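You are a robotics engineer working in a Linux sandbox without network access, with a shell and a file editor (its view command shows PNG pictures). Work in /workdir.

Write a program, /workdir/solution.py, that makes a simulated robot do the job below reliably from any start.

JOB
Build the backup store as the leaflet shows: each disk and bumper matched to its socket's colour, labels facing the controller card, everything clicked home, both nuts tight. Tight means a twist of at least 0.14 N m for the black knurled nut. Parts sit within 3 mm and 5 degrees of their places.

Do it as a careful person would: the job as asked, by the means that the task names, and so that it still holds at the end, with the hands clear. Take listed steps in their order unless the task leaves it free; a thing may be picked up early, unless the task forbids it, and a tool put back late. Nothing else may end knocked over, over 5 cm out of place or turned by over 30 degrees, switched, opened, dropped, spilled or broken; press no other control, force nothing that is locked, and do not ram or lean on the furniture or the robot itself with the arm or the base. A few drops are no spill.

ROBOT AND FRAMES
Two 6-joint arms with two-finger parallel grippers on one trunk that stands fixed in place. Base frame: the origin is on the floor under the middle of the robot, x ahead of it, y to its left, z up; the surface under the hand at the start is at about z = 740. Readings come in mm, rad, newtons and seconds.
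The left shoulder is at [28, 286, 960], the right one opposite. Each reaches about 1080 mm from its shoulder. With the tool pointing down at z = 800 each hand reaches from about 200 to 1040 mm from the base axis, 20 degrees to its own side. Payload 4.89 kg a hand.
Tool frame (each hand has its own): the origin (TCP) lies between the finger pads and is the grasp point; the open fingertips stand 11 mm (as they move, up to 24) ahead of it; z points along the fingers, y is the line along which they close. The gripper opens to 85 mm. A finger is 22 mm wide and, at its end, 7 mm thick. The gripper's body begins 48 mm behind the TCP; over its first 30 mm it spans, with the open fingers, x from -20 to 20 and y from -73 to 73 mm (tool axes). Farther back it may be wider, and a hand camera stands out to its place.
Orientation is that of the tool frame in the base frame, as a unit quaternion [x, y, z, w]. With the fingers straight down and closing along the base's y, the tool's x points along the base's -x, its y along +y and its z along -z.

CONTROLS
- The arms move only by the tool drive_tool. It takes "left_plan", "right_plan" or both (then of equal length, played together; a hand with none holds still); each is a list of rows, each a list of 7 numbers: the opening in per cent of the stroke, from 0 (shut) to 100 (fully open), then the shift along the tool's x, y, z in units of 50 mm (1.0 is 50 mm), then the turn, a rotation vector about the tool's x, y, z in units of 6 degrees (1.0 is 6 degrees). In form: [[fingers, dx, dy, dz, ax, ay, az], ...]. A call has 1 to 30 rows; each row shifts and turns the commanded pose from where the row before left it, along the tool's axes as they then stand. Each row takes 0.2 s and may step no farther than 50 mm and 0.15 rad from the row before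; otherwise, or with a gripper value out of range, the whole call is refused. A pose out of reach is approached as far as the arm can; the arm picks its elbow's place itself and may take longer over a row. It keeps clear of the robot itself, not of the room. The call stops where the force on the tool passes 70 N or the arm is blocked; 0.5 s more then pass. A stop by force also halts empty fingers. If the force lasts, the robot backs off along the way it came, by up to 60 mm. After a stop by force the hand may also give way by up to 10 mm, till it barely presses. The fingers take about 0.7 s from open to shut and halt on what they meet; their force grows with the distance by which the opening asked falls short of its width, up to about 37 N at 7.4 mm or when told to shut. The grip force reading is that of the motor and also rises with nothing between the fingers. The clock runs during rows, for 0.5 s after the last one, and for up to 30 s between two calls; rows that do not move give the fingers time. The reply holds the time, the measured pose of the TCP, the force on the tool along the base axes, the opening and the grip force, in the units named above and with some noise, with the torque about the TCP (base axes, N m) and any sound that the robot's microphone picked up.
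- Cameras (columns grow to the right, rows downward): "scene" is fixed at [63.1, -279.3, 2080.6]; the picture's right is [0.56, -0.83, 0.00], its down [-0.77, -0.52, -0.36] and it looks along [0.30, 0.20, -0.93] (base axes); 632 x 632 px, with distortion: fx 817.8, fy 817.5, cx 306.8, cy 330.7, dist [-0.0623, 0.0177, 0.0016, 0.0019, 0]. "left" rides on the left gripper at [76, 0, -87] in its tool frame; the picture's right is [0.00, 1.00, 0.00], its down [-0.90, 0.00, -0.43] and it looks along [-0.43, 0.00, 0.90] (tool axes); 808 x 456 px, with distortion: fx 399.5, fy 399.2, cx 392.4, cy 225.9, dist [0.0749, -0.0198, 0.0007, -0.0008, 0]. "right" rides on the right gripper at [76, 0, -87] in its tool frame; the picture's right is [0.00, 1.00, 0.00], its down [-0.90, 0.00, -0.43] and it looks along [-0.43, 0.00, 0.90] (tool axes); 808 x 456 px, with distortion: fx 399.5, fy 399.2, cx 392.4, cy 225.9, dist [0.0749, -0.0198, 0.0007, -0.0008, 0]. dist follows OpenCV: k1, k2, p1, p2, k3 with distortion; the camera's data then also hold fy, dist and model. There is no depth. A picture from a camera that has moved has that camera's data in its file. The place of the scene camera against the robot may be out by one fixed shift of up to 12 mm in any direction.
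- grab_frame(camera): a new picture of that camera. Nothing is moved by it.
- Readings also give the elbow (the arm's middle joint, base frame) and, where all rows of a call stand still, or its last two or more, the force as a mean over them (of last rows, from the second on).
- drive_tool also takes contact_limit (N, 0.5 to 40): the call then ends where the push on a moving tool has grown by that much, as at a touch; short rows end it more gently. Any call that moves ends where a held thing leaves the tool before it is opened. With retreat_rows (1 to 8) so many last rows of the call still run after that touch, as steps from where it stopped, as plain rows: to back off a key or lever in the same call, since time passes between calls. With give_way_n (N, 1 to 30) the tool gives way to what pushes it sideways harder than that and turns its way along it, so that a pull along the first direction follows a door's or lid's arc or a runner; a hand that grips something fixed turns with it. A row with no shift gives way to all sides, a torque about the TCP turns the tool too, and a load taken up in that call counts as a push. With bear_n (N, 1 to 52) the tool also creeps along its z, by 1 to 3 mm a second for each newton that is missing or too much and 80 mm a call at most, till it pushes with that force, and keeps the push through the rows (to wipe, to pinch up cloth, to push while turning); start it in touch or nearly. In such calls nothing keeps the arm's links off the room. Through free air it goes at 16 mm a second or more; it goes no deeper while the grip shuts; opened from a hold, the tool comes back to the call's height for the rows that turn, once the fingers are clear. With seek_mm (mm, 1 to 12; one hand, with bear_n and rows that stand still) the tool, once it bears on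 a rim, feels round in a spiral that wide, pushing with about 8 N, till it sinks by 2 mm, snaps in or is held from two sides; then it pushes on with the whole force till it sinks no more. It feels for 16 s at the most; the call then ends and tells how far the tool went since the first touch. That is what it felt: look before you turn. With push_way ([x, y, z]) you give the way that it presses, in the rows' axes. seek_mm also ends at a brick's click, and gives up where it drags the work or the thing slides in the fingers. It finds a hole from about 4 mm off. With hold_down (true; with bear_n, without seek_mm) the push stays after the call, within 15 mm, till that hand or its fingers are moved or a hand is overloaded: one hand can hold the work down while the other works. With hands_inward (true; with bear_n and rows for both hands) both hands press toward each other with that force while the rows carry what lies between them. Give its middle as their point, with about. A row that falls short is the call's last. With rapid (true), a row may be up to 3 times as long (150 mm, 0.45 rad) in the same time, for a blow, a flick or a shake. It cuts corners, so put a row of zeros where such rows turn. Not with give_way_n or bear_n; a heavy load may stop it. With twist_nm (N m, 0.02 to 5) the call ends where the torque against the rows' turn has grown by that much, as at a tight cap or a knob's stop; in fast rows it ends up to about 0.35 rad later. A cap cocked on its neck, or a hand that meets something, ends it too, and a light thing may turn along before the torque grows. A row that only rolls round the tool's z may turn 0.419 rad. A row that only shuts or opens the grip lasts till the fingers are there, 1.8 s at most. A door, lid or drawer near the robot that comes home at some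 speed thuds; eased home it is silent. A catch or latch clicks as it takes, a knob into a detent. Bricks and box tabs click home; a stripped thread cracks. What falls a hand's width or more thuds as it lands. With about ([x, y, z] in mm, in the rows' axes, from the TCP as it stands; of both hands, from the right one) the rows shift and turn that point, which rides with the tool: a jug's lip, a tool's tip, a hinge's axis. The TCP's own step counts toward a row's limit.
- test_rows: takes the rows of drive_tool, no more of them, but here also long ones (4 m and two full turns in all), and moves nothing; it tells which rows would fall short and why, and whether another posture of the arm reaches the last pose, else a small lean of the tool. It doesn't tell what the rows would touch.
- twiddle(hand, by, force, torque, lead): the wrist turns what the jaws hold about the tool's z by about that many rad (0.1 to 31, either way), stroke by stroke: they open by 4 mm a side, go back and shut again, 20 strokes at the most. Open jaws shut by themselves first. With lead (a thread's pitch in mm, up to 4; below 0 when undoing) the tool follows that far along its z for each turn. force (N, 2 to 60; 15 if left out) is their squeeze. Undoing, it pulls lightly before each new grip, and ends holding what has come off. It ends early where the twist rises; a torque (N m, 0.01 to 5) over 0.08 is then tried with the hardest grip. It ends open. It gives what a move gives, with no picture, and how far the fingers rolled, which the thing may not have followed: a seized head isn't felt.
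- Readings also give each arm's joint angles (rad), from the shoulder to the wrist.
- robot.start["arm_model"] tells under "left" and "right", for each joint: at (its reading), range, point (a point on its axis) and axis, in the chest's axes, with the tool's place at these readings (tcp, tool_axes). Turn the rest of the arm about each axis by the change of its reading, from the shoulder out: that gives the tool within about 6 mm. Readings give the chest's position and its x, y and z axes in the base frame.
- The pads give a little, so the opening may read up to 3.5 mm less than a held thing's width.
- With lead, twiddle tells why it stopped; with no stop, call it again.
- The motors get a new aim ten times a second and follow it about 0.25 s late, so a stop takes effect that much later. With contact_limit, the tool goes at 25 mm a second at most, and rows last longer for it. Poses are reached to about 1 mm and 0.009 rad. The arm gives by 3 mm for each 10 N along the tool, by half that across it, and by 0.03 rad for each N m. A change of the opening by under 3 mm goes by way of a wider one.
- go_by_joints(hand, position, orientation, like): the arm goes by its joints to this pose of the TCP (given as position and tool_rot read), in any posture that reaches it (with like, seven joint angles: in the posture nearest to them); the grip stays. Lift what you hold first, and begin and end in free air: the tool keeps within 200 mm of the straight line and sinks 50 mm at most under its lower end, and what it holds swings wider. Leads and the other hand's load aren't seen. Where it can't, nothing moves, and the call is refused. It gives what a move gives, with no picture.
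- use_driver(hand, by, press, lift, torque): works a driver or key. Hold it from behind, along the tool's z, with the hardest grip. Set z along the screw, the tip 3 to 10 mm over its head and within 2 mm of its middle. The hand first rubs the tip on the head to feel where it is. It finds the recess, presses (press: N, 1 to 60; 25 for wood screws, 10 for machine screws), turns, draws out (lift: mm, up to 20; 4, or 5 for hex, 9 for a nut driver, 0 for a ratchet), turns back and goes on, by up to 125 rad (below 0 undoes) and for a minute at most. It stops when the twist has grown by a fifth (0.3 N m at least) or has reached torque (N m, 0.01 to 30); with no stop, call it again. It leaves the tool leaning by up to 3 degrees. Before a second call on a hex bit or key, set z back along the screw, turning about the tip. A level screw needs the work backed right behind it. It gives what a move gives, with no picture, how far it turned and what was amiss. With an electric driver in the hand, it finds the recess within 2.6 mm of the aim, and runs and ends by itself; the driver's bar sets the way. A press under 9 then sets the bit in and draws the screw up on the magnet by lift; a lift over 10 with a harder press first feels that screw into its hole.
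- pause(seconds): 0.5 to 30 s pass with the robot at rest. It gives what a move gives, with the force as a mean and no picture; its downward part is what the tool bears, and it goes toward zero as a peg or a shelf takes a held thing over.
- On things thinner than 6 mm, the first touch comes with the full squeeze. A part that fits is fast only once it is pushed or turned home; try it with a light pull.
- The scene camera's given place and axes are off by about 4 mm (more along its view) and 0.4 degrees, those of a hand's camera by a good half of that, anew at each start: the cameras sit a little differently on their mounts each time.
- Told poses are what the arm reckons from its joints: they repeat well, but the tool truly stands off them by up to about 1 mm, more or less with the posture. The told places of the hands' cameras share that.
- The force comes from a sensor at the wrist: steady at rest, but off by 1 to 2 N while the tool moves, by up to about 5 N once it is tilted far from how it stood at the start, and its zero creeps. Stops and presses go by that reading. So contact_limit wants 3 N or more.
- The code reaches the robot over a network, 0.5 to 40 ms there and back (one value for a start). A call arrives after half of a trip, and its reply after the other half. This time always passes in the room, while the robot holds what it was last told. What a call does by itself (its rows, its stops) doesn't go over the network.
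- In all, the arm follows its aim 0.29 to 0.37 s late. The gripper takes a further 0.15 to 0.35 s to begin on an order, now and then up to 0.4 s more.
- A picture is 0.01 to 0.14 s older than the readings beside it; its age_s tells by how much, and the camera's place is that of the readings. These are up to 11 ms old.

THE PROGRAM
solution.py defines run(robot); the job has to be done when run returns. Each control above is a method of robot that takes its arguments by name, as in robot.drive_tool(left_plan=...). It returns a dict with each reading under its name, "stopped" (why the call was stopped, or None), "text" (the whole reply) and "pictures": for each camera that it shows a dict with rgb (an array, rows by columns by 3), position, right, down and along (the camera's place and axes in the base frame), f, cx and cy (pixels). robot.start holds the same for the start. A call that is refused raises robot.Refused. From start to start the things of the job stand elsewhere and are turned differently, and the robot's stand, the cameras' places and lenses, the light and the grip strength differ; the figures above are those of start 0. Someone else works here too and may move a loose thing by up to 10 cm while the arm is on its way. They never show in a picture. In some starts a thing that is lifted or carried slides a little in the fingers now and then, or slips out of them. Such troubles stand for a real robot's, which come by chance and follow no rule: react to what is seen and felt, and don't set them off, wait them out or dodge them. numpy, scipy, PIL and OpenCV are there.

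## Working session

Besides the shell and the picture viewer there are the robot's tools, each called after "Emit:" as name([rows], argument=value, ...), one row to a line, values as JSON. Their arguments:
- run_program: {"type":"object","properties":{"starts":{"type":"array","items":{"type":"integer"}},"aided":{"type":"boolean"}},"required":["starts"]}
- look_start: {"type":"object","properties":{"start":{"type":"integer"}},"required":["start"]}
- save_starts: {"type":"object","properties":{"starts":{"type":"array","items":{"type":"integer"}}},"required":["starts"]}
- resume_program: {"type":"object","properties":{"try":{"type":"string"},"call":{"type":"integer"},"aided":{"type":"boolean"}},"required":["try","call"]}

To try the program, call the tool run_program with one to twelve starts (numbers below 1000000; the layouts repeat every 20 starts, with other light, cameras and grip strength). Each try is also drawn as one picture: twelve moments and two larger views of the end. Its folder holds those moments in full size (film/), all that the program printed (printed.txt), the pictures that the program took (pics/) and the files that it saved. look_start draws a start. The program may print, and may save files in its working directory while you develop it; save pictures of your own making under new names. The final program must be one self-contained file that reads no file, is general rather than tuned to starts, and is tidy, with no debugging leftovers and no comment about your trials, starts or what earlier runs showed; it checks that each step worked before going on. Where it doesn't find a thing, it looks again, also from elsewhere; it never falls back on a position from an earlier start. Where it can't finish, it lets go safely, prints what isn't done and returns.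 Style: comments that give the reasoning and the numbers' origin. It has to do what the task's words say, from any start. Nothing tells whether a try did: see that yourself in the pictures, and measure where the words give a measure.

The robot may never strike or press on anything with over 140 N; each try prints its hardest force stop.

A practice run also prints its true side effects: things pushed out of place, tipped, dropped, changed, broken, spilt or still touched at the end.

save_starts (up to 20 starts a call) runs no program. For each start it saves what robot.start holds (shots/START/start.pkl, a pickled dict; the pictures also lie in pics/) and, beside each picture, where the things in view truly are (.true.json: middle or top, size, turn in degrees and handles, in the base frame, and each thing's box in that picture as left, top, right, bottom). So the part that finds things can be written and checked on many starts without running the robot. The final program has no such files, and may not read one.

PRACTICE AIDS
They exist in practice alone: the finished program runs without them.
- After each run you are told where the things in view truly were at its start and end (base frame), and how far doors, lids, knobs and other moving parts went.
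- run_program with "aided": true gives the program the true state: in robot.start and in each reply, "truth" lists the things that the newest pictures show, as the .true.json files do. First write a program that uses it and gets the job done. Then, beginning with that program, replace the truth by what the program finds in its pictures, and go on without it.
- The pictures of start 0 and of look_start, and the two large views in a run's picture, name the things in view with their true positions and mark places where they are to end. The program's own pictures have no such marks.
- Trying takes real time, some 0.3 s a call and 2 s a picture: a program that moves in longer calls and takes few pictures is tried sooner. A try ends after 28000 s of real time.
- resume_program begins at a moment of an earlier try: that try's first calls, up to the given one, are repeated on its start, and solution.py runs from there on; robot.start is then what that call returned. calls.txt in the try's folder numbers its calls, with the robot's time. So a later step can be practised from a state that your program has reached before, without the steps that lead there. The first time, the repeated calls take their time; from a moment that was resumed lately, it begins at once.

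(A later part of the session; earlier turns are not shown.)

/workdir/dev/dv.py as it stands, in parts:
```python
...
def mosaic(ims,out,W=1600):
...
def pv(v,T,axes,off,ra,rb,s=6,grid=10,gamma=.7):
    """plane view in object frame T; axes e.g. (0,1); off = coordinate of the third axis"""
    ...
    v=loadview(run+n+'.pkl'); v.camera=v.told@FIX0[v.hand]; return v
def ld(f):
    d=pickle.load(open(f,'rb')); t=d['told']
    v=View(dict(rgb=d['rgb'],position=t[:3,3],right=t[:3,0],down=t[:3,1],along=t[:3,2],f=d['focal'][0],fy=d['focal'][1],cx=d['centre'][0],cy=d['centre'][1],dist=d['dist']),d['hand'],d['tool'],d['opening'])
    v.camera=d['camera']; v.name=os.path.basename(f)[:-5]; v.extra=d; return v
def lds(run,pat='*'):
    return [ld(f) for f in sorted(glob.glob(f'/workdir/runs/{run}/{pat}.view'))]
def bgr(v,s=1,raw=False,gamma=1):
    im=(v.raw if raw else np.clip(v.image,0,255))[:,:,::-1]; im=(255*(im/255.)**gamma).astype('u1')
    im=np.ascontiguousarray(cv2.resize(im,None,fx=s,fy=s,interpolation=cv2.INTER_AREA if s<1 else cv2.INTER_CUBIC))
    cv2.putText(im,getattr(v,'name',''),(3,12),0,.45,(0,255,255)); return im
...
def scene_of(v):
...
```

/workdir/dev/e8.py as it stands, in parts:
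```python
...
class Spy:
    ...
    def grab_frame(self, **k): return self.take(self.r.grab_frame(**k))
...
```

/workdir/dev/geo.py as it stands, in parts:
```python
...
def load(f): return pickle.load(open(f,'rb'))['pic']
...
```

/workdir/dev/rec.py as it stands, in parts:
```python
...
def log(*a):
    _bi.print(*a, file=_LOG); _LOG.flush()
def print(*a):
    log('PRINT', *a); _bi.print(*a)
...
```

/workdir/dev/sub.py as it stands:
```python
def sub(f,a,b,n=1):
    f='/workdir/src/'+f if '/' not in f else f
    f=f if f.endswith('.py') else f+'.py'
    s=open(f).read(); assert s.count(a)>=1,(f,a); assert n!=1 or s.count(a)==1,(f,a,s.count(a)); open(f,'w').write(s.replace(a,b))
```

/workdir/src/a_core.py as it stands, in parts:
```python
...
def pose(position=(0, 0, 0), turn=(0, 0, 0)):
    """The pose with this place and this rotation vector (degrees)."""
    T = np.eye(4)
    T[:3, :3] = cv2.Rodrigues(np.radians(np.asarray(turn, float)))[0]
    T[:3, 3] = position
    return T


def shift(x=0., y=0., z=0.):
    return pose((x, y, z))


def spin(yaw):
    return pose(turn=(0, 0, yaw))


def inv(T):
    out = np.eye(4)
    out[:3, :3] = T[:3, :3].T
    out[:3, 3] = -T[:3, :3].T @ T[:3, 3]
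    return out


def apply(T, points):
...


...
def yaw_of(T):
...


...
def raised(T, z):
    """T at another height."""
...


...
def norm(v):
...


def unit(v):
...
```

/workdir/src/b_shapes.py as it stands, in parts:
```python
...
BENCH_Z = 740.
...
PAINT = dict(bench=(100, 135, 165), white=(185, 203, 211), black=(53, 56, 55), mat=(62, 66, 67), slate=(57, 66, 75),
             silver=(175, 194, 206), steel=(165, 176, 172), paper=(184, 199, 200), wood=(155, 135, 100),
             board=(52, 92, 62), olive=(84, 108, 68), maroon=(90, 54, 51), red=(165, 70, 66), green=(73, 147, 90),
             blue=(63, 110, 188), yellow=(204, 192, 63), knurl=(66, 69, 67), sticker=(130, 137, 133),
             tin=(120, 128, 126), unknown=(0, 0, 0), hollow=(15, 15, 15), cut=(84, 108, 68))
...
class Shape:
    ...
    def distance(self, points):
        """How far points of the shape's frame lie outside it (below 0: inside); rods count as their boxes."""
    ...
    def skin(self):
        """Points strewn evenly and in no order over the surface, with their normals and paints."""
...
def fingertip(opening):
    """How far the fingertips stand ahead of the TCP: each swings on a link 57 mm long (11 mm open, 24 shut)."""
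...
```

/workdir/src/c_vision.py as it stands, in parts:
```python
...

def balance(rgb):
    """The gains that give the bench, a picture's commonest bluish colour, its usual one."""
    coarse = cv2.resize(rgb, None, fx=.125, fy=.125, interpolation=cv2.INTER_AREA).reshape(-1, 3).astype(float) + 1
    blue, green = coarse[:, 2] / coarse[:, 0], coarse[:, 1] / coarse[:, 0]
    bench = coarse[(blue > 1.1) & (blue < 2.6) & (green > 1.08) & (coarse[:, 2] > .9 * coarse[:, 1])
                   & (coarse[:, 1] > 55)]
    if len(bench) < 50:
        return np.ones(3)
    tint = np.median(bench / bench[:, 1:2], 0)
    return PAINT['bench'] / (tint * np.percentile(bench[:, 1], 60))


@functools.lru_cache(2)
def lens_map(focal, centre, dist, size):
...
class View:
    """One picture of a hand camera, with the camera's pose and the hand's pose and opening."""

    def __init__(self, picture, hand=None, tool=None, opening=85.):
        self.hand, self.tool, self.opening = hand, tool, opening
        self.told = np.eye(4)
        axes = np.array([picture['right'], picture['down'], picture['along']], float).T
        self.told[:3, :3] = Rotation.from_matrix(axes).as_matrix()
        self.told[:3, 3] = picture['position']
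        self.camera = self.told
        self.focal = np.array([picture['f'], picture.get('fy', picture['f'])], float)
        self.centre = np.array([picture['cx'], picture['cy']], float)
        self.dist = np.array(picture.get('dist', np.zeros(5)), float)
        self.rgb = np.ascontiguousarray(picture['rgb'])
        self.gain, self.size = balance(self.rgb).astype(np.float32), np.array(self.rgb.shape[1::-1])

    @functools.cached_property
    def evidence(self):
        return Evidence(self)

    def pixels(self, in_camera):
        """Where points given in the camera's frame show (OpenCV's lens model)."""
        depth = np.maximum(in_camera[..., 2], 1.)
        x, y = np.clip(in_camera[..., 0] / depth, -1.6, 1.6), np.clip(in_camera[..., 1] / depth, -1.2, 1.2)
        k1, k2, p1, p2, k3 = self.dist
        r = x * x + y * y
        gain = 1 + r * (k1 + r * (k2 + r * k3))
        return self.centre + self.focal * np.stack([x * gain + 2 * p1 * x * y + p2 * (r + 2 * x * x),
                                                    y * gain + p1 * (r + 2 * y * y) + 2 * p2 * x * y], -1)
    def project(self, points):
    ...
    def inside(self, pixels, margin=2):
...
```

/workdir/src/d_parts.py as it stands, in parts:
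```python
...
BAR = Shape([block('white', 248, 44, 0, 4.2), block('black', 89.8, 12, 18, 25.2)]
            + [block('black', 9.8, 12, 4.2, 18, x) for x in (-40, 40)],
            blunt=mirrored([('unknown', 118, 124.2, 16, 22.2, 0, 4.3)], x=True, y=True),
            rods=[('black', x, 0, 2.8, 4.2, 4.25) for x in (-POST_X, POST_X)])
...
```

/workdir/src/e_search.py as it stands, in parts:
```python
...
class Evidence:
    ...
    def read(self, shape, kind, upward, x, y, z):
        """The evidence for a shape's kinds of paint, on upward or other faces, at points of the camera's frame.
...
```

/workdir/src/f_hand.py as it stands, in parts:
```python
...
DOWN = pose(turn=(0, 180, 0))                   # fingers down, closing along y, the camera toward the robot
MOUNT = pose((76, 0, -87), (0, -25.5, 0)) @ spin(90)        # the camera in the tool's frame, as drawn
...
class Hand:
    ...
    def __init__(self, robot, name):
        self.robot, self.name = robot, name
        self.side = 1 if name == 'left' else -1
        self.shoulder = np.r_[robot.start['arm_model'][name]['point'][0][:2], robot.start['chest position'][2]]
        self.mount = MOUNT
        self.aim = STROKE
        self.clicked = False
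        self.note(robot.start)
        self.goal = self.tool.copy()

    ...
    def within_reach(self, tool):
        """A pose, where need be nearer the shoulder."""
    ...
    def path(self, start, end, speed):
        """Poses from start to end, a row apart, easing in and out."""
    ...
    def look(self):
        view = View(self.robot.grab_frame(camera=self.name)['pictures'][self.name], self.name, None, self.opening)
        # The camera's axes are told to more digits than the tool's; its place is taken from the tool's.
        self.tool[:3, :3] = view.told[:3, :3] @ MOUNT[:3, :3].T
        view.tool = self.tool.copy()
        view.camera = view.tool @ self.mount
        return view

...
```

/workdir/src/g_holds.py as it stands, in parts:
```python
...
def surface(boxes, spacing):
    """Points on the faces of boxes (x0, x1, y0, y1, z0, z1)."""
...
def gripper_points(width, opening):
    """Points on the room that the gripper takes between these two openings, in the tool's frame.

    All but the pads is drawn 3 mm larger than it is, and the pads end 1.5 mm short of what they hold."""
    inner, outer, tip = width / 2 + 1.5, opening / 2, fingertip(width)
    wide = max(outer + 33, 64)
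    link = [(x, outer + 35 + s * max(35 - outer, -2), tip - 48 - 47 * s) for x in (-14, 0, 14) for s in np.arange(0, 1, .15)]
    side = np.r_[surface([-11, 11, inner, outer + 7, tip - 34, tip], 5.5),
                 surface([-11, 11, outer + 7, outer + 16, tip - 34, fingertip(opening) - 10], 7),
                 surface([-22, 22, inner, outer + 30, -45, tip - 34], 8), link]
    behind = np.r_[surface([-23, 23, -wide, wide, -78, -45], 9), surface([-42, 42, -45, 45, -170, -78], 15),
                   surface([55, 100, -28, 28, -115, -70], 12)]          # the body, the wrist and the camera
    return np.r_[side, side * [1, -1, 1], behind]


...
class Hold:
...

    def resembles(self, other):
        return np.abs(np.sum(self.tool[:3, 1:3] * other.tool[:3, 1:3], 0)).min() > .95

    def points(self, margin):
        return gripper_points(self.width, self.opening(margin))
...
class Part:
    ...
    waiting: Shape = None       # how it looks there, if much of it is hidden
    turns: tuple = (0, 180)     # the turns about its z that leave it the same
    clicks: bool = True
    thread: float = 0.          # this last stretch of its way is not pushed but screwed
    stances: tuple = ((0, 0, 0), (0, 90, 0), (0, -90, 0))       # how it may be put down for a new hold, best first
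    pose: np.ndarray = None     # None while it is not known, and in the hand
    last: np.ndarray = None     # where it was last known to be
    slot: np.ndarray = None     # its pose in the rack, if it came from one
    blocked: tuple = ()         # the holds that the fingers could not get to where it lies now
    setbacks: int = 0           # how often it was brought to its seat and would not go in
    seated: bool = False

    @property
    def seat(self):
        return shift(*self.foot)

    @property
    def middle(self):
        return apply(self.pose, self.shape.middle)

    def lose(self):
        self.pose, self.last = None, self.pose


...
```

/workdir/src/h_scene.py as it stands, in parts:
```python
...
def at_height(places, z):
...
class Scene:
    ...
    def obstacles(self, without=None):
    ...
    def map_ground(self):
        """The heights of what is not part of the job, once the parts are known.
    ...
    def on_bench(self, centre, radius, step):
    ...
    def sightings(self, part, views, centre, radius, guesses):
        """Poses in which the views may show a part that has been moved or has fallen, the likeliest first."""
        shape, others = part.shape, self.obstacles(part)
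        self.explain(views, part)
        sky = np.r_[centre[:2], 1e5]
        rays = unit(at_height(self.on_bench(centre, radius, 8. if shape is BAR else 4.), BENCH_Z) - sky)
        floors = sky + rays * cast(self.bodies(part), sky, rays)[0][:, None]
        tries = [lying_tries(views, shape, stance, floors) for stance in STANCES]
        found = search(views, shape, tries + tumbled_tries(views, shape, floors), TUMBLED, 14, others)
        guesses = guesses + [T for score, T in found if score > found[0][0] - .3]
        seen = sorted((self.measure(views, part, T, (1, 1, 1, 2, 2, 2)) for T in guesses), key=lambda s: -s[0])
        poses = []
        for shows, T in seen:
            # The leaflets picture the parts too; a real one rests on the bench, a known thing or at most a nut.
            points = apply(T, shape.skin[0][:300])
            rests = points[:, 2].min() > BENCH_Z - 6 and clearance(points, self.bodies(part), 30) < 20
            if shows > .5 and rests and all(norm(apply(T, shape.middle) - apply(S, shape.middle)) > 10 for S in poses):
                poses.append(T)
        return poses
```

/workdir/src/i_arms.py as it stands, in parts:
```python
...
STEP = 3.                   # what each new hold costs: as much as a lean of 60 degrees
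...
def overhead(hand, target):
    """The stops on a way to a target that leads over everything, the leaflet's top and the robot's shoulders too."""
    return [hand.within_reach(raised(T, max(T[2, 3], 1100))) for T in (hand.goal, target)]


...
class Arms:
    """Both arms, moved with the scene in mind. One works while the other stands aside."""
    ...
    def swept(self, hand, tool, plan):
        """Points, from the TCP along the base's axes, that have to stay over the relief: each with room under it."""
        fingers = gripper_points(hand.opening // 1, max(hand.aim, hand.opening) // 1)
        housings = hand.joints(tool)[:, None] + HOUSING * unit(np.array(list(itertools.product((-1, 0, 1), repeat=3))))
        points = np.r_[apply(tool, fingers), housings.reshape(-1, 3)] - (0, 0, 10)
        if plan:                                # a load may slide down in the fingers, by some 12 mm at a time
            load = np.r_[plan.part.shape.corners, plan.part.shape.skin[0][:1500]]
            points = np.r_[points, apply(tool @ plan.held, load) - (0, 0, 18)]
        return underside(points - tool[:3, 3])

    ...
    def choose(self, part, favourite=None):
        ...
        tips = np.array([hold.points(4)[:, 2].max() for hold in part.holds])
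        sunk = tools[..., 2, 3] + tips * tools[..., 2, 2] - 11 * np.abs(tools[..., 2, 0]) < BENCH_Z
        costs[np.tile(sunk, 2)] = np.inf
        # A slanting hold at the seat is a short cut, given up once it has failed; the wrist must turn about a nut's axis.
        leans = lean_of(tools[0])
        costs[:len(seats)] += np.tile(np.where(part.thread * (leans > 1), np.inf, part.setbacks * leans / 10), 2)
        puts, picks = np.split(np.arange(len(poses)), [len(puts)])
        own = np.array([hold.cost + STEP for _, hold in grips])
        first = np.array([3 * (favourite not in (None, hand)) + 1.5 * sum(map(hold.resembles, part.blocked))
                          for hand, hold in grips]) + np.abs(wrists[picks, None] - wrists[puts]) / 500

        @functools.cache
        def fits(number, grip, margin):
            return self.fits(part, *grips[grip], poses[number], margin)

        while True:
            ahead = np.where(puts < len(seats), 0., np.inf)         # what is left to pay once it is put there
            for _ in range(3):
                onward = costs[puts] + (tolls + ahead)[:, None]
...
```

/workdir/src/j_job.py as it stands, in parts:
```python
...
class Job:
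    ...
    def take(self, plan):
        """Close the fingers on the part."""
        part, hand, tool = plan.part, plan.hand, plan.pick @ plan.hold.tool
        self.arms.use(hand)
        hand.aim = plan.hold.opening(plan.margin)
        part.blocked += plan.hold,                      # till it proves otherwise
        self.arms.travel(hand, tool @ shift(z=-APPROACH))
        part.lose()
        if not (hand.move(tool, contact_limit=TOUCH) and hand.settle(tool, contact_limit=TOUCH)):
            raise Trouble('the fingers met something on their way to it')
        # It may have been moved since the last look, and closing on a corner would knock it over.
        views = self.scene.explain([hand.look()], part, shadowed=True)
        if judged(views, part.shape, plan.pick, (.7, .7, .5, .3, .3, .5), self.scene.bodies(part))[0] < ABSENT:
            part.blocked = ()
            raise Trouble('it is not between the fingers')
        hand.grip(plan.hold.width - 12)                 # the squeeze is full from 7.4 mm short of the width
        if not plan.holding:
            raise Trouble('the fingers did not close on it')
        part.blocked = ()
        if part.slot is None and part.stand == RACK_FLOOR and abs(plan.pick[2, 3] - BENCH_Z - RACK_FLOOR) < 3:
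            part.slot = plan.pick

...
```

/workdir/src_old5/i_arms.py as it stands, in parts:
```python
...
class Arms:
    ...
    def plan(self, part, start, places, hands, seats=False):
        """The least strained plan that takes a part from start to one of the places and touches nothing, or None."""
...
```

```bash
cd /workdir; sed -n '/== blue disk/,/== green disk/p' runs/019_start39/log.txt | cut -c1-170 | grep -E '^[A-Z]|heard|stopped|look'; cat > /tmp/q.py <<'E'
exec(open('/workdir/dev/dv.py').read())
vs=lds('019_start39','13[1-4]*')
vs+=lds('019_start37','*nut_inspect')[-10:-8]
mosaic([bgr(v,.65) for v in vs],'v/a.png')
E
OMP_NUM_THREADS=1 python /tmp/q.py;  sed -n '/== nut/,$p' runs/019_start37/log.txt | grep -E '^[A-Z=]|heard|stopped' | cut -c1-170 | head -48
```

```text
  look 128_l_blue-disk_inspect call 560
  look 129_l_blue-disk_inspect call 563
INSPECT blue disk ['1.37', '1.36'] moved (0.4,0.9,0.6 / -0.2,-0.0,-0.8) true -
  look 130_l_blue-disk_take call 569
TAKE blue disk left seats w70 cost 0.0 lean 0 m7 ['1.30'] opening 70.0
  look 131_l_blue-disk_lineup call 578
HOLD blue disk MOVED (-1.0,-0.0,24.2 / -0.3,1.1,-0.5) -0.46 slid 0.28 swung 0.00 true -
BASE 0.70 (-0.1,1.1,-0.1 / -0.0,-0.0,-0.1)
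  look 132_l_blue-disk_lineup call 583
HOLD blue disk same (-1.1,-0.2,24.4 / -0.4,1.3,-0.6) 0.28 slid 0.30 swung 0.00 true -
BASE 0.69 (-0.0,0.2,-0.3 / 0.0,-0.0,-0.0)
 1070 l 496.4,-116.0,920.5 h-98 e-1.0,0.1,51.7/-0.1,-0.3,0.0 F0,-1,-0 M0.10,0.04,0.06 w70.0 q22 stopped in row 2 (left hand): TOUCH
SEEK at gap 45.4
PUSH blue disk False gap 43.5 
  look 133_l_blue-disk_lineup call 596
HOLD blue disk MOVED (0.7,1.1,21.2 / 0.5,10.7,-1.7) 0.22 slid 0.25 swung 1.16 true -
BASE 0.75 (-0.1,-0.3,-0.0 / -0.0,0.0,-0.0)
  look 134_l_blue-disk_lineup call 601
HOLD blue disk same (0.3,1.1,21.7 / 0.5,11.2,-1.7) 1.17 slid 0.82 swung 0.00 true -
BASE 0.68 (-0.1,0.2,0.3 / -0.0,0.0,-0.0)
 1110 l 495.6,-113.7,871.7 h-99 e0.3,-0.7,5.5/0.1,-0.4,-0.3 F1,-2,-1 M-0.08,0.12,-0.03 w70.3 q22 heard: snap | stopped in row 4 (left hand): TOUCH
PUSH blue disk True gap -0.6 click
  look 135_l_blue-disk_confirm call 611
BASE 0.76 (-0.1,0.0,-0.2 / 0.0,0.0,-0.0)
CONFIRM blue disk ['1.18 (0.3,-0.0,-0.4 / -0.1,0.1,-0.0)'] true - False
== nut call 593 cpu 130
INSPECT nut ['1.65', '1.65'] moved (-0.3,0.0,-0.0 / 0.0,-0.0,-47.3) true -
 956 l 386.6,64.2,787.8 h11 e-0.1,-0.7,20.4/-0.1,-0.1,-0.1 F-1,1,1 M-0.14,-0.09,-0.02 w36.0 q0 stopped in row 1 (left hand): TOUCH
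TAKE nut left seats w22 cost 0.9 lean 0 m7 [] opening 36.0
PRINT nut: the fingers met something on their way to it
== nut call 603 cpu 132
SIGHT cpu 10 ['-0.34', '1.32', '1.32', '1.35', '1.29'] ['true -'] None
SIGHT cpu 3 ['1.41', '1.36', '1.22', '1.27', '1.18'] ['true -'] None
EXAMINE 1.73 (386.4,64.8,740.1 / 0.1,0.5,2.4) tilt 1 true -
SEARCH cpu 18 nut (386.5,64.8,740.0 / 0.0,0.0,2.4) true -
INSPECT nut ['1.65', '1.64', '1.64'] moved (0.1,0.0,-0.0 / -0.0,-0.0,-0.6) true -
 1042 l 386.9,64.4,787.5 h2 e0.2,-0.4,20.1/0.0,-0.3,-0.0 F-1,1,1 M-0.20,-0.13,0.00 w36.0 q0 stopped in row 1 (left hand): TOUCH
TAKE nut left seats w22 cost 0.9 lean 0 m7 [] opening 36.0
PRINT nut: the fingers met something on their way to it
== nut call 638 cpu 152
SIGHT cpu 9 ['-0.31', '1.37', '1.46', '1.30', '1.29'] ['true -'] None
SIGHT cpu 3 ['1.25', '1.35', '1.35', '1.36', '1.27'] ['true -'] None
EXAMINE 1.71 (386.5,64.7,740.2 / -0.0,0.3,-0.7) tilt 0 true -
SEARCH cpu 16 nut (386.6,64.7,740.0 / -0.0,0.0,-0.7) true -
INSPECT nut ['1.63', '1.63', '1.63'] moved (0.0,0.2,-0.0 / 0.0,-0.0,-0.0) true -
 1126 l 387.5,64.0,787.6 h-1 e0.7,-0.9,20.2/-0.0,-0.5,0.1 F-0,1,1 M-0.17,-0.06,-0.02 w36.0 q0 stopped in row 1 (left hand): TOUCH
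TAKE nut left seats w22 cost 0.9 lean 0 m7 [] opening 36.0
PRINT nut: the fingers met something on their way to it
== nut call 674 cpu 170
SIGHT cpu 7 ['-0.37', '1.33', '1.41', '1.39', '1.35'] ['true -'] None
SIGHT cpu 4 ['1.07', '1.29', '1.23', '1.21', '1.21'] ['true -'] None
EXAMINE 1.71 (386.5,64.7,740.0 / -0.3,0.4,-3.2) tilt 0 true -
SEARCH cpu 15 nut (386.6,64.8,740.0 / -0.0,0.0,-3.2) true -
INSPECT nut ['1.63', '1.63', '1.63'] moved (0.1,0.2,-0.0 / 0.0,-0.0,-0.0) true -
 1210 l 387.7,64.7,787.7 h-3 e0.9,-0.2,20.3/-0.0,-0.3,0.1 F-0,1,2 M-0.18,-0.04,0.00 w35.6 q0 stopped in row 1 (left hand): TOUCH
TAKE nut left seats w22 cost 0.9 lean 0 m7 [] opening 35.6
PRINT nut: the fingers met something on their way to it
== nut call 709 cpu 187
SIGHT cpu 8 ['-0.34', '1.34', '1.33', '1.32', '1.34'] ['true -'] None
SIGHT cpu 3 ['1.37', '1.20', '1.30', '1.19', '1.29'] ['true -'] None
EXAMINE 1.70 (386.4,65.1,740.0 / 0.4,0.2,-0.7) tilt 0 true -
SEARCH cpu 15 nut (386.4,65.0,740.0 / 0.0,0.0,-0.7) true -
INSPECT nut ['1.63', '1.64', '1.63'] moved (0.2,-0.2,-0.0 / -0.0,-0.0,-0.0) true -
 1298 l 386.9,64.9,787.7 h-1 e0.2,0.2,20.3/0.1,-0.2,0.3 F-0,2,1 M-0.22,-0.05,0.02 w35.6 q0 stopped in row 1 (left hand): TOUCH
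TAKE nut left seats w22 cost 0.9 lean 0 m7 [] opening 35.6
PRINT nut: the fingers met something on their way to it
== nut call 746 cpu 204
SIGHT cpu 9 ['-0.35', '1.36', '1.45', '1.46', '1.32'] ['true -'] None
SIGHT cpu 5 ['1.34', '1.23', '1.37', '1.21', '1.17'] ['true -'] None
EXAMINE 1.70 (386.5,64.8,740.1 / 0.2,0.3,0.7) tilt 0 true -
SEARCH cpu 18 nut (386.6,64.8,740.0 / 0.0,0.0,0.7) true -
INSPECT nut ['1.65', '1.64', '1.64'] moved (0.2,0.1,0.0 / 0.0,-0.0,-44.2) true -
TAKE nut left RELAY w22 cost 0.9 lean 30 m7 ['1.33'] opening 20.4
```

View /workdir/v/a.png

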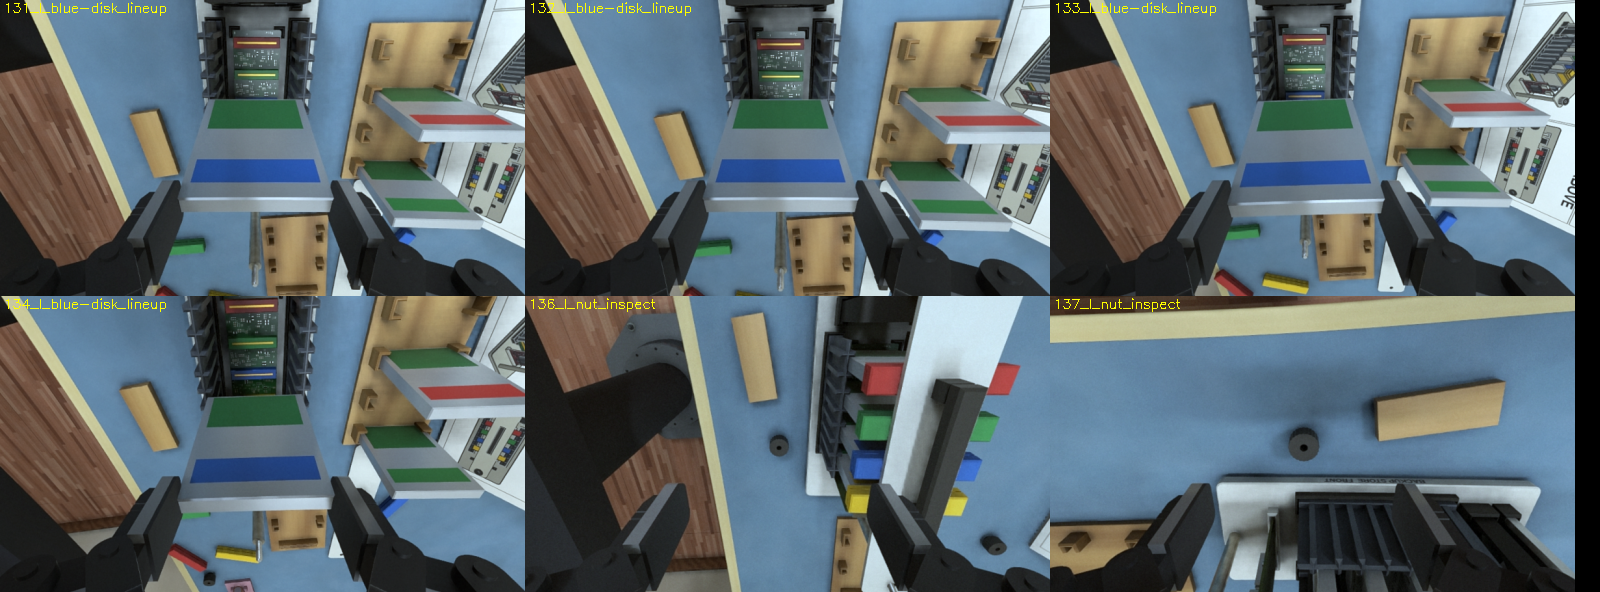

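```bash
cd /workdir; cat > /tmp/q.py <<'E'
exec(open('/workdir/dev/dv.py').read())
class FakeRobot:
    def __init__(s,i): s.start=pickle.load(open(f'/workdir/shots/{i%20}/start.pkl','rb'))
v=lds('019_start37','*nut_inspect')[2]; sc=scene_of(v); sc.map_ground(); A=Arms(FakeRobot(37),sc); hand=A.hands[0]
print(sc.base[:3,3],yaw_of(sc.base))
nut=sc.parts[-2]
for h,pos in ((11,(386.6,64.2,787.8)),(2,(386.9,64.4,787.5)),(-3,(387.7,64.7,787.7))):
    T=shift(*pos)@spin(h)@DOWN; pts=gripper_points(21.6,36.)
    out=[]
    for k,(s,S) in enumerate(sc.obstacles(nut)):
        d=s.distance(apply(inv(S)@T,pts)); 
        if d.min()<12:
            # nearest body point in tool frame
            q=apply(inv(T)@S,s.skin[0]); i=KDTree(pts).query(q)[0].argmin()
            out.append((k,round(d.min(),1),pts[d.argmin()].round().tolist(),q[i].round().tolist()))
    print(h,out)
print([p.name for p in sc.parts])
E
OMP_NUM_THREADS=1 python /tmp/q.py; sed -n '/== nut/,$p' runs/019_start37/log.txt | sed -n '1,16p' | cut -c1-150; grep -n -A14 '^def fingertip' src/*.py | cut -c1-170
```

```text
[477.58 114.88 740.37] -93.72871250814734
11 [(14, np.float64(8.9), [-42.0, 0.0, -78.0], [-51.0, -3.0, -78.0])]
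2 [(10, np.float64(11.9), [-42.0, 0.0, -78.0], [-54.0, 13.0, -75.0]), (14, np.float64(7.9), [-42.0, 0.0, -78.0], [-50.0, 2.0, -78.0]), (15, np.float64(10.5), [-42.0, 30.0, -78.0], [-52.0, 30.0, -78.0])]
-3 [(10, np.float64(9.9), [-42.0, 15.0, -78.0], [-51.0, 14.0, -75.0]), (11, np.float64(10.2), [-42.0, 45.0, -78.0], [-52.0, 45.0, -75.0]), (14, np.float64(6.7), [-42.0, 15.0, -78.0], [-49.0, 14.0, -78.0]), (15, np.float64(7.0), [-42.0, 45.0, -78.0], [-49.0, 45.0, -78.0])]
['backplane', 'wall', 'wall', 'fan', 'filter', 'card', 'yellow disk', 'blue disk', 'green disk', 'red disk', 'yellow bumper', 'blue bumper', 'green bumper', 'red bumper', 'bar', 'nut', 'nut']
== nut call 593 cpu 130
 945 l 376.5,106.0,908.8 h-77 e-0.3,-0.1,0.6/0.1,0.3,0.3 F0,1,0 M-0.20,0.01,0.00 w85.2 q0 
 946 l 376.5,106.0,908.9 h-77 e-0.3,-0.1,0.7/0.1,0.3,0.3 F-0,1,-0 M-0.17,-0.02,0.00 w85.2 q0 
  look 106_l_nut_inspect call 596
 950 l 380.4,63.3,832.1 h13 e-0.3,-0.2,0.6/-0.3,0.2,0.0 F0,1,0 M-0.16,0.03,0.00 w85.2 q0 
 951 l 380.5,63.3,832.2 h13 e-0.2,-0.2,0.7/-0.3,0.2,0.0 F0,1,0 M-0.17,0.06,0.00 w85.2 q0 
  look 107_l_nut_inspect call 599
INSPECT nut ['1.65', '1.65'] moved (-0.3,0.0,-0.0 / 0.0,-0.0,-47.3) true -
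 955 l 386.1,64.5,808.2 h11 e-0.5,-0.3,0.8/-0.2,0.1,-0.1 F0,2,0 M-0.21,0.06,0.00 w36.0 q0 
 956 l 386.6,64.2,787.8 h11 e-0.1,-0.7,20.4/-0.1,-0.1,-0.1 F-1,1,1 M-0.14,-0.09,-0.02 w36.0 q0 stopped in row 1 (left hand): TOUCH
TAKE nut left seats w22 cost 0.9 lean 0 m7 [] opening 36.0
 957 l 386.5,65.3,787.7 h11 e-0.2,0.5,-0.1/-0.2,-0.0,-0.1 F-0,1,0 M-0.17,0.01,-0.01 w36.0 q0 
 960 l 386.2,64.9,827.6 h11 e-0.5,0.1,-0.2/-0.2,0.1,-0.1 F1,2,-0 M-0.22,0.09,-0.02 w36.0 q0 
PRINT nut: the fingers met something on their way to it
== nut call 603 cpu 132
 966 l 470.0,147.0,1006.4 h-135 e0.3,-0.3,0.8/0.1,-0.0,-0.1 F0,2,-0 M-0.20,0.00,0.00 w84.8 q0 
src/b_shapes.py:136:def fingertip(opening):
src/b_shapes.py-137-    """How far the fingertips stand ahead of the TCP: each swings on a link 57 mm long (11 mm open, 24 shut)."""
src/b_shapes.py-138-    return np.sqrt(57. ** 2 - (opening / 2 - 5.) ** 2) - 32.3
src/b_shapes.py-139-
src/b_shapes.py-140-
src/b_shapes.py-141-def gripper_bodies(view):
src/b_shapes.py-142-    """What the hand's own fingers hide in its picture: the pads, their backing and the links, with a margin."""
src/b_shapes.py-143-    if view.tool is None:
src/b_shapes.py-144-        return []
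src/b_shapes.py-145-    y, z = view.opening / 2, fingertip(view.opening)
src/b_shapes.py-146-    boxes = [('unknown', -12, 12, y - .3, y + 9, z - 39, z + 1), ('unknown', -10, 10, y + 6, y + 15, z - 39, z - 3),
src/b_shapes.py-147-             ('unknown', -21, 21, y - 1, y + 24, z - 60, z - 34), ('unknown', -21, 21, y, 78, z - 75, z - 42),
src/b_shapes.py-148-             ('unknown', -22, 22, -75, 75, -80, -38)]
src/b_shapes.py-149-    return [(Shape(blunt=mirrored(boxes, y=True)), view.tool)]
src/b_shapes.py-150-
```

```bash
cd /workdir; cat > /tmp/q.py <<'E'
exec(open('/workdir/dev/dv.py').read())
c=[]
for d in glob.glob('shots/*'):
    s=pickle.load(open(d+'/start.pkl','rb')); v=View(s['pictures']['scene'])
    for h in ('left','right'):
        T=np.eye(4); T[:3,:3]=Rotation.from_quat(s[h+'_tool_rot']).as_matrix(); T[:3,3]=s[h+'_position']
        e=apply(inv(T),v.camera[:3,3]); at=v.project(apply(T,[(0,0,20),(0,0,-190)]))
        if v.inside(at,20).all(): c.append((abs(unit(e)[1])*v.focal[0]/norm(e),d,h,T,v,e))
c.sort(key=lambda q:-q[0]); ims=[]
for sc_,d,h,T,v,e in c[:4]:
    print(d,h,e,sc_); v.gain=np.ones(3,'f4')*1.3
    ims.append(pv(v,T@pose(turn=(180,0,0)),(0,2),0,(-90,120),(-30,220),s=1.9,grid=20,gamma=.55))
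mosaic(ims,'v/a.png')
E
OMP_NUM_THREADS=1 python /tmp/q.py
```

```text
shots/2 left [353.83 633.31 -60.9 ] 0.7336996190210996
shots/11 left [ 370.3  501.1 -136. ] 0.7221066470167511
shots/2014 left [ 204.6  762.8 -500.5] 0.7054518272035724
shots/2008 right [ -32.2  -411.4  -450.32] 0.6732092265197529
```

View /workdir/v/a.png

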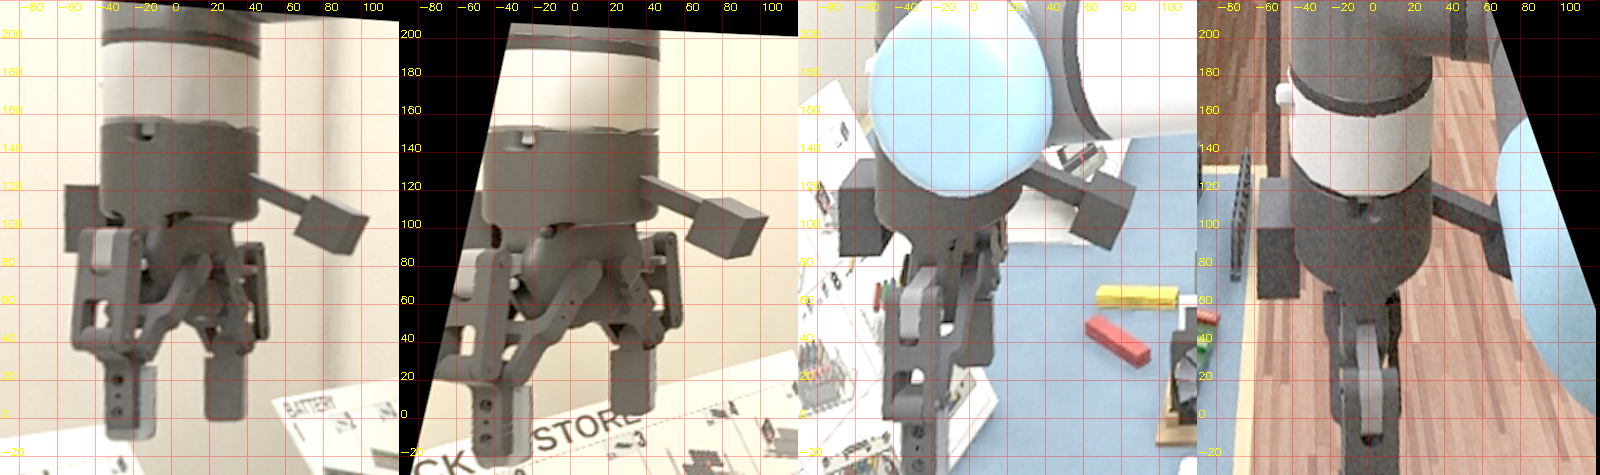

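```bash
cd /workdir; cat > /tmp/e.py <<'E'
exec(open('/workdir/dev/sub.py').read())
s=open('src/c_vision.py').read(); a=s.index('def balance'); b=s.index('@functools.lru_cache(2)')
s=s[:a]+'''def balance(rgb, usual):
    """The gains that give the bench its colour. usual: the gains of the same camera's first picture, or None.

    The exposure changes from picture to picture, the colour cast does not. Grey things in cool light are as bluish
    as the bench in warm light, so in the first picture the bench is the bluer half of what is bluish."""
    coarse = cv2.resize(rgb, None, fx=.125, fy=.125, interpolation=cv2.INTER_AREA).reshape(-1, 3) + 1.
    coarse = coarse[coarse[:, 1] > 55]
    tints = np.log(coarse / coarse[:, 1:2])
    if usual is None:
        blue = tints[:, 2] - tints[:, 0]
        bluish = (blue > .1) & (blue < .9) & (tints[:, 0] < -.07)
        sought = np.median(tints[bluish & (blue >= np.median(blue[bluish]))], 0)
    else:
        sought = np.log(PAINT['bench'] / usual * usual[1] / PAINT['bench'][1])
    bench = norm(tints - sought) < .11          # grey lies 0.25 off
    if bench.sum() < 50:
        return np.ones(3) if usual is None else usual
    return PAINT['bench'] / (np.exp(np.median(tints[bench], 0)) * np.percentile(coarse[bench, 1], 60))


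'''+s[b:]
open('src/c_vision.py','w').write(s)
sub('c_vision','def __init__(self, picture, hand=None, tool=None, opening=85.):','def __init__(self, picture, hand=None, tool=None, opening=85., usual_gain=None):')
sub('c_vision','balance(self.rgb).astype','balance(self.rgb, usual_gain).astype')
sub('f_hand','''        self.mount = MOUNT
''','''        self.mount, self.usual_gain = MOUNT, None
''')
sub('f_hand','''        view = View(self.robot.grab_frame(camera=self.name)['pictures'][self.name], self.name, None, self.opening)
''','''        picture = self.robot.grab_frame(camera=self.name)['pictures'][self.name]
        view = View(picture, self.name, None, self.opening, self.usual_gain)
        if self.usual_gain is None:
            self.usual_gain = view.gain
''')
sub('g_holds','''    behind = np.r_[surface([-23, 23, -wide, wide, -78, -45], 9), surface([-42, 42, -45, 45, -170, -78], 15),
                   surface([55, 100, -28, 28, -115, -70], 12)]          # the body, the wrist and the camera
''','''    # The body, the wrist, the camera and the box opposite it.
    behind = np.r_[surface([-23, 23, -wide, wide, -78, -45], 9), surface([-42, 42, -45, 45, -170, -78], 15),
                   surface([55, 100, -28, 28, -115, -70], 12), surface([-62, -42, -22, 22, -126, -79], 9)]
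''')
sub('g_holds','''    def resembles(self, other):
        return np.abs(np.sum(self.tool[:3, 1:3] * other.tool[:3, 1:3], 0)).min() > .95

''','''    @property
    def depth(self):
        """How much of the part lies between the pads, along the fingers."""
        return 2 * (fingertip(self.width) - self.pinch[2])

''')
sub('g_holds',"    blocked: tuple = ()         # the holds that the fingers could not get to where it lies now","    blocked: tuple = ()         # the tool's poses that the fingers could not get to where it lies now")
sub('i_arms','''        if plan:                                # a load may slide down in the fingers, by some 12 mm at a time
            load = np.r_[plan.part.shape.corners, plan.part.shape.skin[0][:1500]]
            points = np.r_[points, apply(tool @ plan.held, load) - (0, 0, 18)]
''','''        if plan:                                # a load may slide down till it hangs by its edge
            load = np.r_[plan.part.shape.corners, plan.part.shape.skin[0][:1500]]
            points = np.r_[points, apply(tool @ plan.held, load) - (0, 0, max(plan.hold.depth, 13) + 6)]
''')
sub('i_arms','''        first = np.array([3 * (favourite not in (None, hand)) + 1.5 * sum(map(hold.resembles, part.blocked))
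                          for hand, hold in grips]) + np.abs(wrists[picks, None] - wrists[puts]) / 500
''','''        # A pose within 25 degrees of one that was blocked is likely to be blocked too.
        blocked = sum((np.einsum('...ij,ij', tools[picks, :, :3, :3], T[:3, :3]) > 2.8 for T in part.blocked),
                      np.zeros(tools[picks].shape[:2]))
        first = (STEP * (np.tile(blocked, 2)[:, None] + [favourite not in (None, hand) for hand, _ in grips])
                 + np.abs(wrists[picks, None] - wrists[puts]) / 500)
''')
sub('j_job',"        part.blocked += plan.hold,                      # till it proves otherwise","        part.blocked += tool,                           # till it proves otherwise")
E
python /tmp/e.py; grep -n 'resembles\|blocked' src/*.py | cut -c1-140; sed -n '/== yellow bumper/,/== blue bumper/p' runs/019_start38/log.txt | cut -c1-200 | head -24;  sed -n '/== nut/,$p' runs/019_start38/log.txt | grep -E '^[A-Z=]|heard|stopped' | cut -c1-150 | head -20
```

```text
src/g_holds.py:135:    blocked: tuple = ()         # the tool's poses that the fingers could not get to where it lies now
src/i_arms.py:222:        # A pose within 25 degrees of one that was blocked is likely to be blocked too.
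src/i_arms.py:223:        blocked = sum((np.einsum('...ij,ij', tools[picks, :, :3, :3], T[:3, :3]) > 2.8 for T in part.blocked),
src/i_arms.py:225:        first = (STEP * (np.tile(blocked, 2)[:, None] + [favourite not in (None, hand) for hand, _ in grips])
src/j_job.py:135:        part.blocked += tool,                           # till it proves otherwise
src/j_job.py:143:            part.blocked = ()
src/j_job.py:148:        part.blocked = ()
src/j_job.py:307:            hand.goal, part.last, part.blocked = hand.tool.copy(), shift(*way) @ part.last, ()
== yellow bumper call 419 cpu 101
 679 l 402.3,478.3,1131.8 h-0 e2.3,-1.7,1.8/-0.2,-0.3,0.3 F-1,-0,-0 M0.05,-0.10,0.00 w85.2 q0 
 680 l 399.7,479.6,1129.7 h-0 e-0.3,-0.4,-0.3/-0.1,0.2,0.2 F-0,0,-0 M0.01,-0.08,0.01 w85.2 q0 
 684 r 235.3,-278.3,922.5 h-96 e-0.2,0.1,-0.5/-0.1,-0.1,-0.1 F0,-1,-0 M0.14,-0.01,0.02 w85.2 q0 
 685 r 235.4,-278.4,922.5 h-96 e-0.1,0.0,-0.5/-0.2,0.0,-0.1 F-0,-0,-0 M0.05,-0.02,0.02 w85.2 q0 
  look 076_r_yellow-bumper_inspect call 424
 686 r 239.0,-289.1,910.3 h-77 e30.6,49.4,76.9/-15.0,-13.6,70.0 F-0,0,0 M0.01,-0.07,0.02 w85.2 q0 
 687 r 239.1,-289.2,910.4 h-77 e30.5,49.5,76.9/-14.9,-13.8,70.1 F-0,0,0 M-0.02,-0.02,0.04 w85.2 q0 
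 688 r 239.1,-289.2,910.4 h-77 e0.0,0.0,0.0/0.0,0.0,0.0 F-0,-0,-0 M0.02,0.02,0.05 w85.2 q0 
  look 077_r_yellow-bumper_inspect call 428
INSPECT yellow bumper ['1.84', '1.84'] moved (0.0,0.4,-0.0 / 0.0,-0.0,0.2) true -
 691 r 239.1,-289.2,910.4 h-77 e24.9,72.1,97.9/-21.1,-22.4,69.0 F-0,-0,0 M0.05,0.00,0.03 w85.2 q0 
 692 r 239.1,-289.2,910.4 h-77 e24.9,72.1,97.9/-21.1,-22.4,69.0 F-0,-0,0 M0.06,-0.03,0.03 w85.2 q0 
TAKE yellow bumper right seats w76 cost 1.1 lean 30 m7 [] opening 85.2
 692 r 239.1,-289.2,910.4 h-77 e0.0,0.0,0.0/0.0,0.0,0.0 F-0,-0,-0 M0.08,-0.02,0.03 w85.2 q0 
 693 r 239.1,-289.2,910.3 h-77 e-0.7,2.8,-40.0/0.0,0.0,0.0 F-0,-0,-0 M0.04,-0.04,0.02 w85.2 q0 
PRINT yellow bumper: the right arm cannot get there
== yellow bumper call 432 cpu 104
 696 r 235.4,-278.8,922.9 h-96 e-0.0,-0.8,-0.1/-0.3,0.2,0.3 F-0,-0,0 M0.07,-0.05,0.01 w85.2 q0 
 697 r 235.4,-278.8,922.9 h-96 e-0.0,-0.8,-0.1/-0.3,0.2,0.1 F-0,-1,0 M0.08,-0.04,0.01 w85.2 q0 
  look 078_r_yellow-bumper_inspect call 435
 698 r 239.4,-289.7,910.3 h-77 e28.7,48.7,77.4/-15.3,-13.9,69.6 F0,-0,0 M0.01,0.03,0.02 w85.2 q0 
 704 r 253.1,-331.0,825.1 h-6 e-0.7,0.1,0.0/0.1,0.2,0.0 F-0,-1,-1 M0.11,0.04,-0.05 w85.2 q0 
 706 r 253.1,-331.0,825.0 h-6 e-0.7,0.1,-0.1/0.1,0.1,0.0 F-0,-1,-1 M0.07,0.03,-0.02 w85.2 q0 
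== nut call 619 cpu 136
INSPECT nut ['1.61', '1.59'] moved (0.0,0.4,-0.0 / 0.0,-0.0,-7.6) true -
TAKE nut right RELAY w22 cost 0.9 lean 15 m7 ['-0.24'] opening 36.0
PRINT nut: it is not between the fingers
== nut call 635 cpu 137
SIGHT cpu 7 ['-0.36', '1.32', '1.25', '1.33', '1.25'] ['true -'] None
SIGHT cpu 4 ['1.25', '1.36', '1.28', '1.22', '1.26'] ['true -'] None
EXAMINE 1.69 (305.4,21.7,740.5 / 0.3,0.2,1.9) tilt 0 true -
SEARCH cpu 15 nut (305.4,21.7,740.0 / 0.0,0.0,1.9) true -
INSPECT nut ['1.64', '1.65', '1.65'] moved (-0.0,0.3,-0.0 / -0.0,0.0,-135.0) true -
TAKE nut left seats w22 cost 0.9 lean 0 m7 ['1.39'] opening 22.0
HOLD nut same (-0.0,-0.3,-0.2 / -0.2,0.1,0.0) 1.38 slid 0.58 swung 0.00 true -
BASE 0.81 (0.6,0.4,-0.8 / 0.0,0.1,-0.0)
HOLD nut same (-0.0,-0.3,-0.2 / -0.2,0.1,0.0) 1.36 slid 0.58 swung 0.00 true -
BASE 0.78 (-0.1,0.0,0.5 / -0.0,-0.0,-0.0)
 1126 l 395.4,53.8,907.2 h-50 e-0.6,0.9,6.1/0.1,-0.3,0.1 F-0,1,1 M-0.11,-0.11,0.02 w22.0 q43 stopped in row 2 (left hand): TOUCH
PUSH nut True gap 4.2 
 1288 l 395.2,53.5,904.3 h-22 e-0.5,-0.2,-0.7/0.8,-0.0,-158.1 F-0,1,1 M-0.06,-0.13,0.02 w33.2 q0 fingers rolled: 4.067 | strokes: 4 | stopped: the twi
TIGHTEN True gap 1.3
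== nut call 699 cpu 157
```

```bash
cd /workdir; cat > /tmp/e.py <<'E'
exec(open('/workdir/dev/sub.py').read())
sub('i_arms','''    """The stops on a way to a target that leads over everything, the leaflet's top and the robot's shoulders too."""
    return [hand.within_reach(raised(T, max(T[2, 3], 1100))) for T in (hand.goal, target)]
''','''    """The stops on a way to a target that leads over everything, the leaflet's top too, and well clear of the shoulder."""
    stops = []
    for T in (hand.goal, target):
        away = T[:2, 3] - hand.shoulder[:2]
        stops.append(hand.within_reach(shift(*unit(away) * max(330 - norm(away), 0)) @ raised(T, max(T[2, 3], 1100))))
    return stops
''')
sub('h_scene','''        sky = np.r_[centre[:2], 1e5]
        rays = unit(at_height(self.on_bench(centre, radius, 8. if shape is BAR else 4.), BENCH_Z) - sky)
''','''        places, sky = self.on_bench(centre, radius, 8. if shape is BAR else 4.), np.r_[centre[:2], 1e5]
        if not len(places):
            return []
        rays = unit(at_height(places, BENCH_Z) - sky)
''')
s=open('dev/dv.py').read()
s=s.replace("def ld(f):\n    d=pickle.load(open(f,'rb')); t=d['told']","""@functools.cache
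def usual_gain(folder,hand):
    return balance(pickle.load(open(sorted(glob.glob(folder+'/???_'+hand[0]+'_*.view'))[0],'rb'))['rgb'],None)
def ld(f):
    d=pickle.load(open(f,'rb')); t=d['told']""").replace("d['hand'],d['tool'],d['opening'])","d['hand'],d['tool'],d['opening'],usual_gain(os.path.dirname(f),d['hand']))")
open('dev/dv.py','w').write(s)
E
python /tmp/e.py; cat > /tmp/q.py <<'E'
exec(open('/workdir/dev/dv.py').read())
src=open('src_old8/c_vision.py').read(); ns=dict(globals()); exec(src[src.index('def balance'):src.index('@functools.lru_cache(2)')],ns); old=ns['balance']
for run in sorted(glob.glob('runs/01[489]_*')):
    out=[]
    for h in 'lr':
        fs=sorted(glob.glob(run+'/???_%s_*.view'%h)); u=usual_gain(run,h); ims=[pickle.load(open(f,'rb'))['rgb'] for f in fs[:60]]
        g=np.log([balance(i,u) for i in ims]); o=np.log([old(i) for i in ims]); t=g[:,[0,2]]-g[:,1:2]
        out.append('%s first off %.3f spread %.3f vs old: med %.3f max %.3f'%(h,norm(t[0]-np.median(t,0)),norm(t-np.median(t,0)).max(),np.median(g[:,1]-o[:,1]),np.abs(g-o).max()))
    print(run[5:],' | '.join(out),flush=True)
E
OMP_NUM_THREADS=1 python /tmp/q.py | cut -c1-200
```

```text
014_start27 l first off 0.000 spread 0.010 vs old: med 0.000 max 0.013 | r first off 0.001 spread 0.009 vs old: med 0.000 max 0.026
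014_start29 l first off 0.007 spread 0.016 vs old: med 0.000 max 0.009 | r first off 0.007 spread 0.012 vs old: med 0.000 max 0.011
014_start30 l first off 0.005 spread 0.008 vs old: med 0.000 max 0.011 | r first off 0.001 spread 0.011 vs old: med 0.000 max 0.010
014_start31 l first off 0.003 spread 0.010 vs old: med 0.000 max 0.018 | r first off 0.006 spread 0.008 vs old: med 0.000 max 0.031
014_start32 l first off 0.004 spread 0.012 vs old: med 0.000 max 0.010 | r first off 0.006 spread 0.011 vs old: med 0.000 max 0.018
014_start33 l first off 0.008 spread 0.019 vs old: med 0.000 max 0.010 | r first off 0.003 spread 0.013 vs old: med 0.000 max 0.009
014_start34 l first off 0.002 spread 0.011 vs old: med 0.000 max 0.009 | r first off 0.001 spread 0.008 vs old: med 0.000 max 0.009
014_start35 l first off 0.002 spread 0.008 vs old: med 0.000 max 0.010 | r first off 0.001 spread 0.010 vs old: med 0.000 max 0.011
018_start20 l first off 0.003 spread 0.015 vs old: med 0.000 max 0.014 | r first off 0.003 spread 0.023 vs old: med 0.000 max 0.017
018_start24 l first off 0.004 spread 0.014 vs old: med 0.000 max 0.008 | r first off 0.003 spread 0.018 vs old: med 0.000 max 0.046
018_start31 l first off 0.004 spread 0.011 vs old: med 0.000 max 0.020 | r first off 0.009 spread 0.014 vs old: med 0.000 max 0.010
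018_start33 l first off 0.008 spread 0.019 vs old: med 0.000 max 0.010 | r first off 0.001 spread 0.010 vs old: med 0.000 max 0.012
019_start36 l first off 0.005 spread 0.013 vs old: med 0.000 max 0.009 | r first off 0.006 spread 0.017 vs old: med 0.000 max 0.012
019_start37 l first off 0.003 spread 0.010 vs old: med 0.000 max 0.009 | r first off 0.006 spread 0.016 vs old: med 0.000 max 0.008
019_start38 l first off 0.002 spread 0.007 vs old: med 0.000 max 0.008 | r first off 0.003 spread 0.014 vs old: med 0.000 max 0.009
019_start39 l first off 0.002 spread 0.010 vs old: med 0.000 max 0.009 | r first off 0.005 spread 0.007 vs old: med 0.000 max 0.009
019_start40 l first off 0.006 spread 0.014 vs old: med 0.000 max 0.010 | r first off 0.001 spread 0.014 vs old: med 0.000 max 0.011
019_start41 l first off 0.004 spread 0.008 vs old: med 0.000 max 0.014 | r first off 0.003 spread 0.011 vs old: med 0.000 max 0.009
019_start42 l first off 0.005 spread 0.009 vs old: med 0.000 max 0.008 | r first off 0.002 spread 0.025 vs old: med 0.000 max 0.016
019_start53 l first off 0.002 spread 0.012 vs old: med 0.053 max 0.751 | r first off 0.005 spread 0.010 vs old: med 0.000 max 0.031
```

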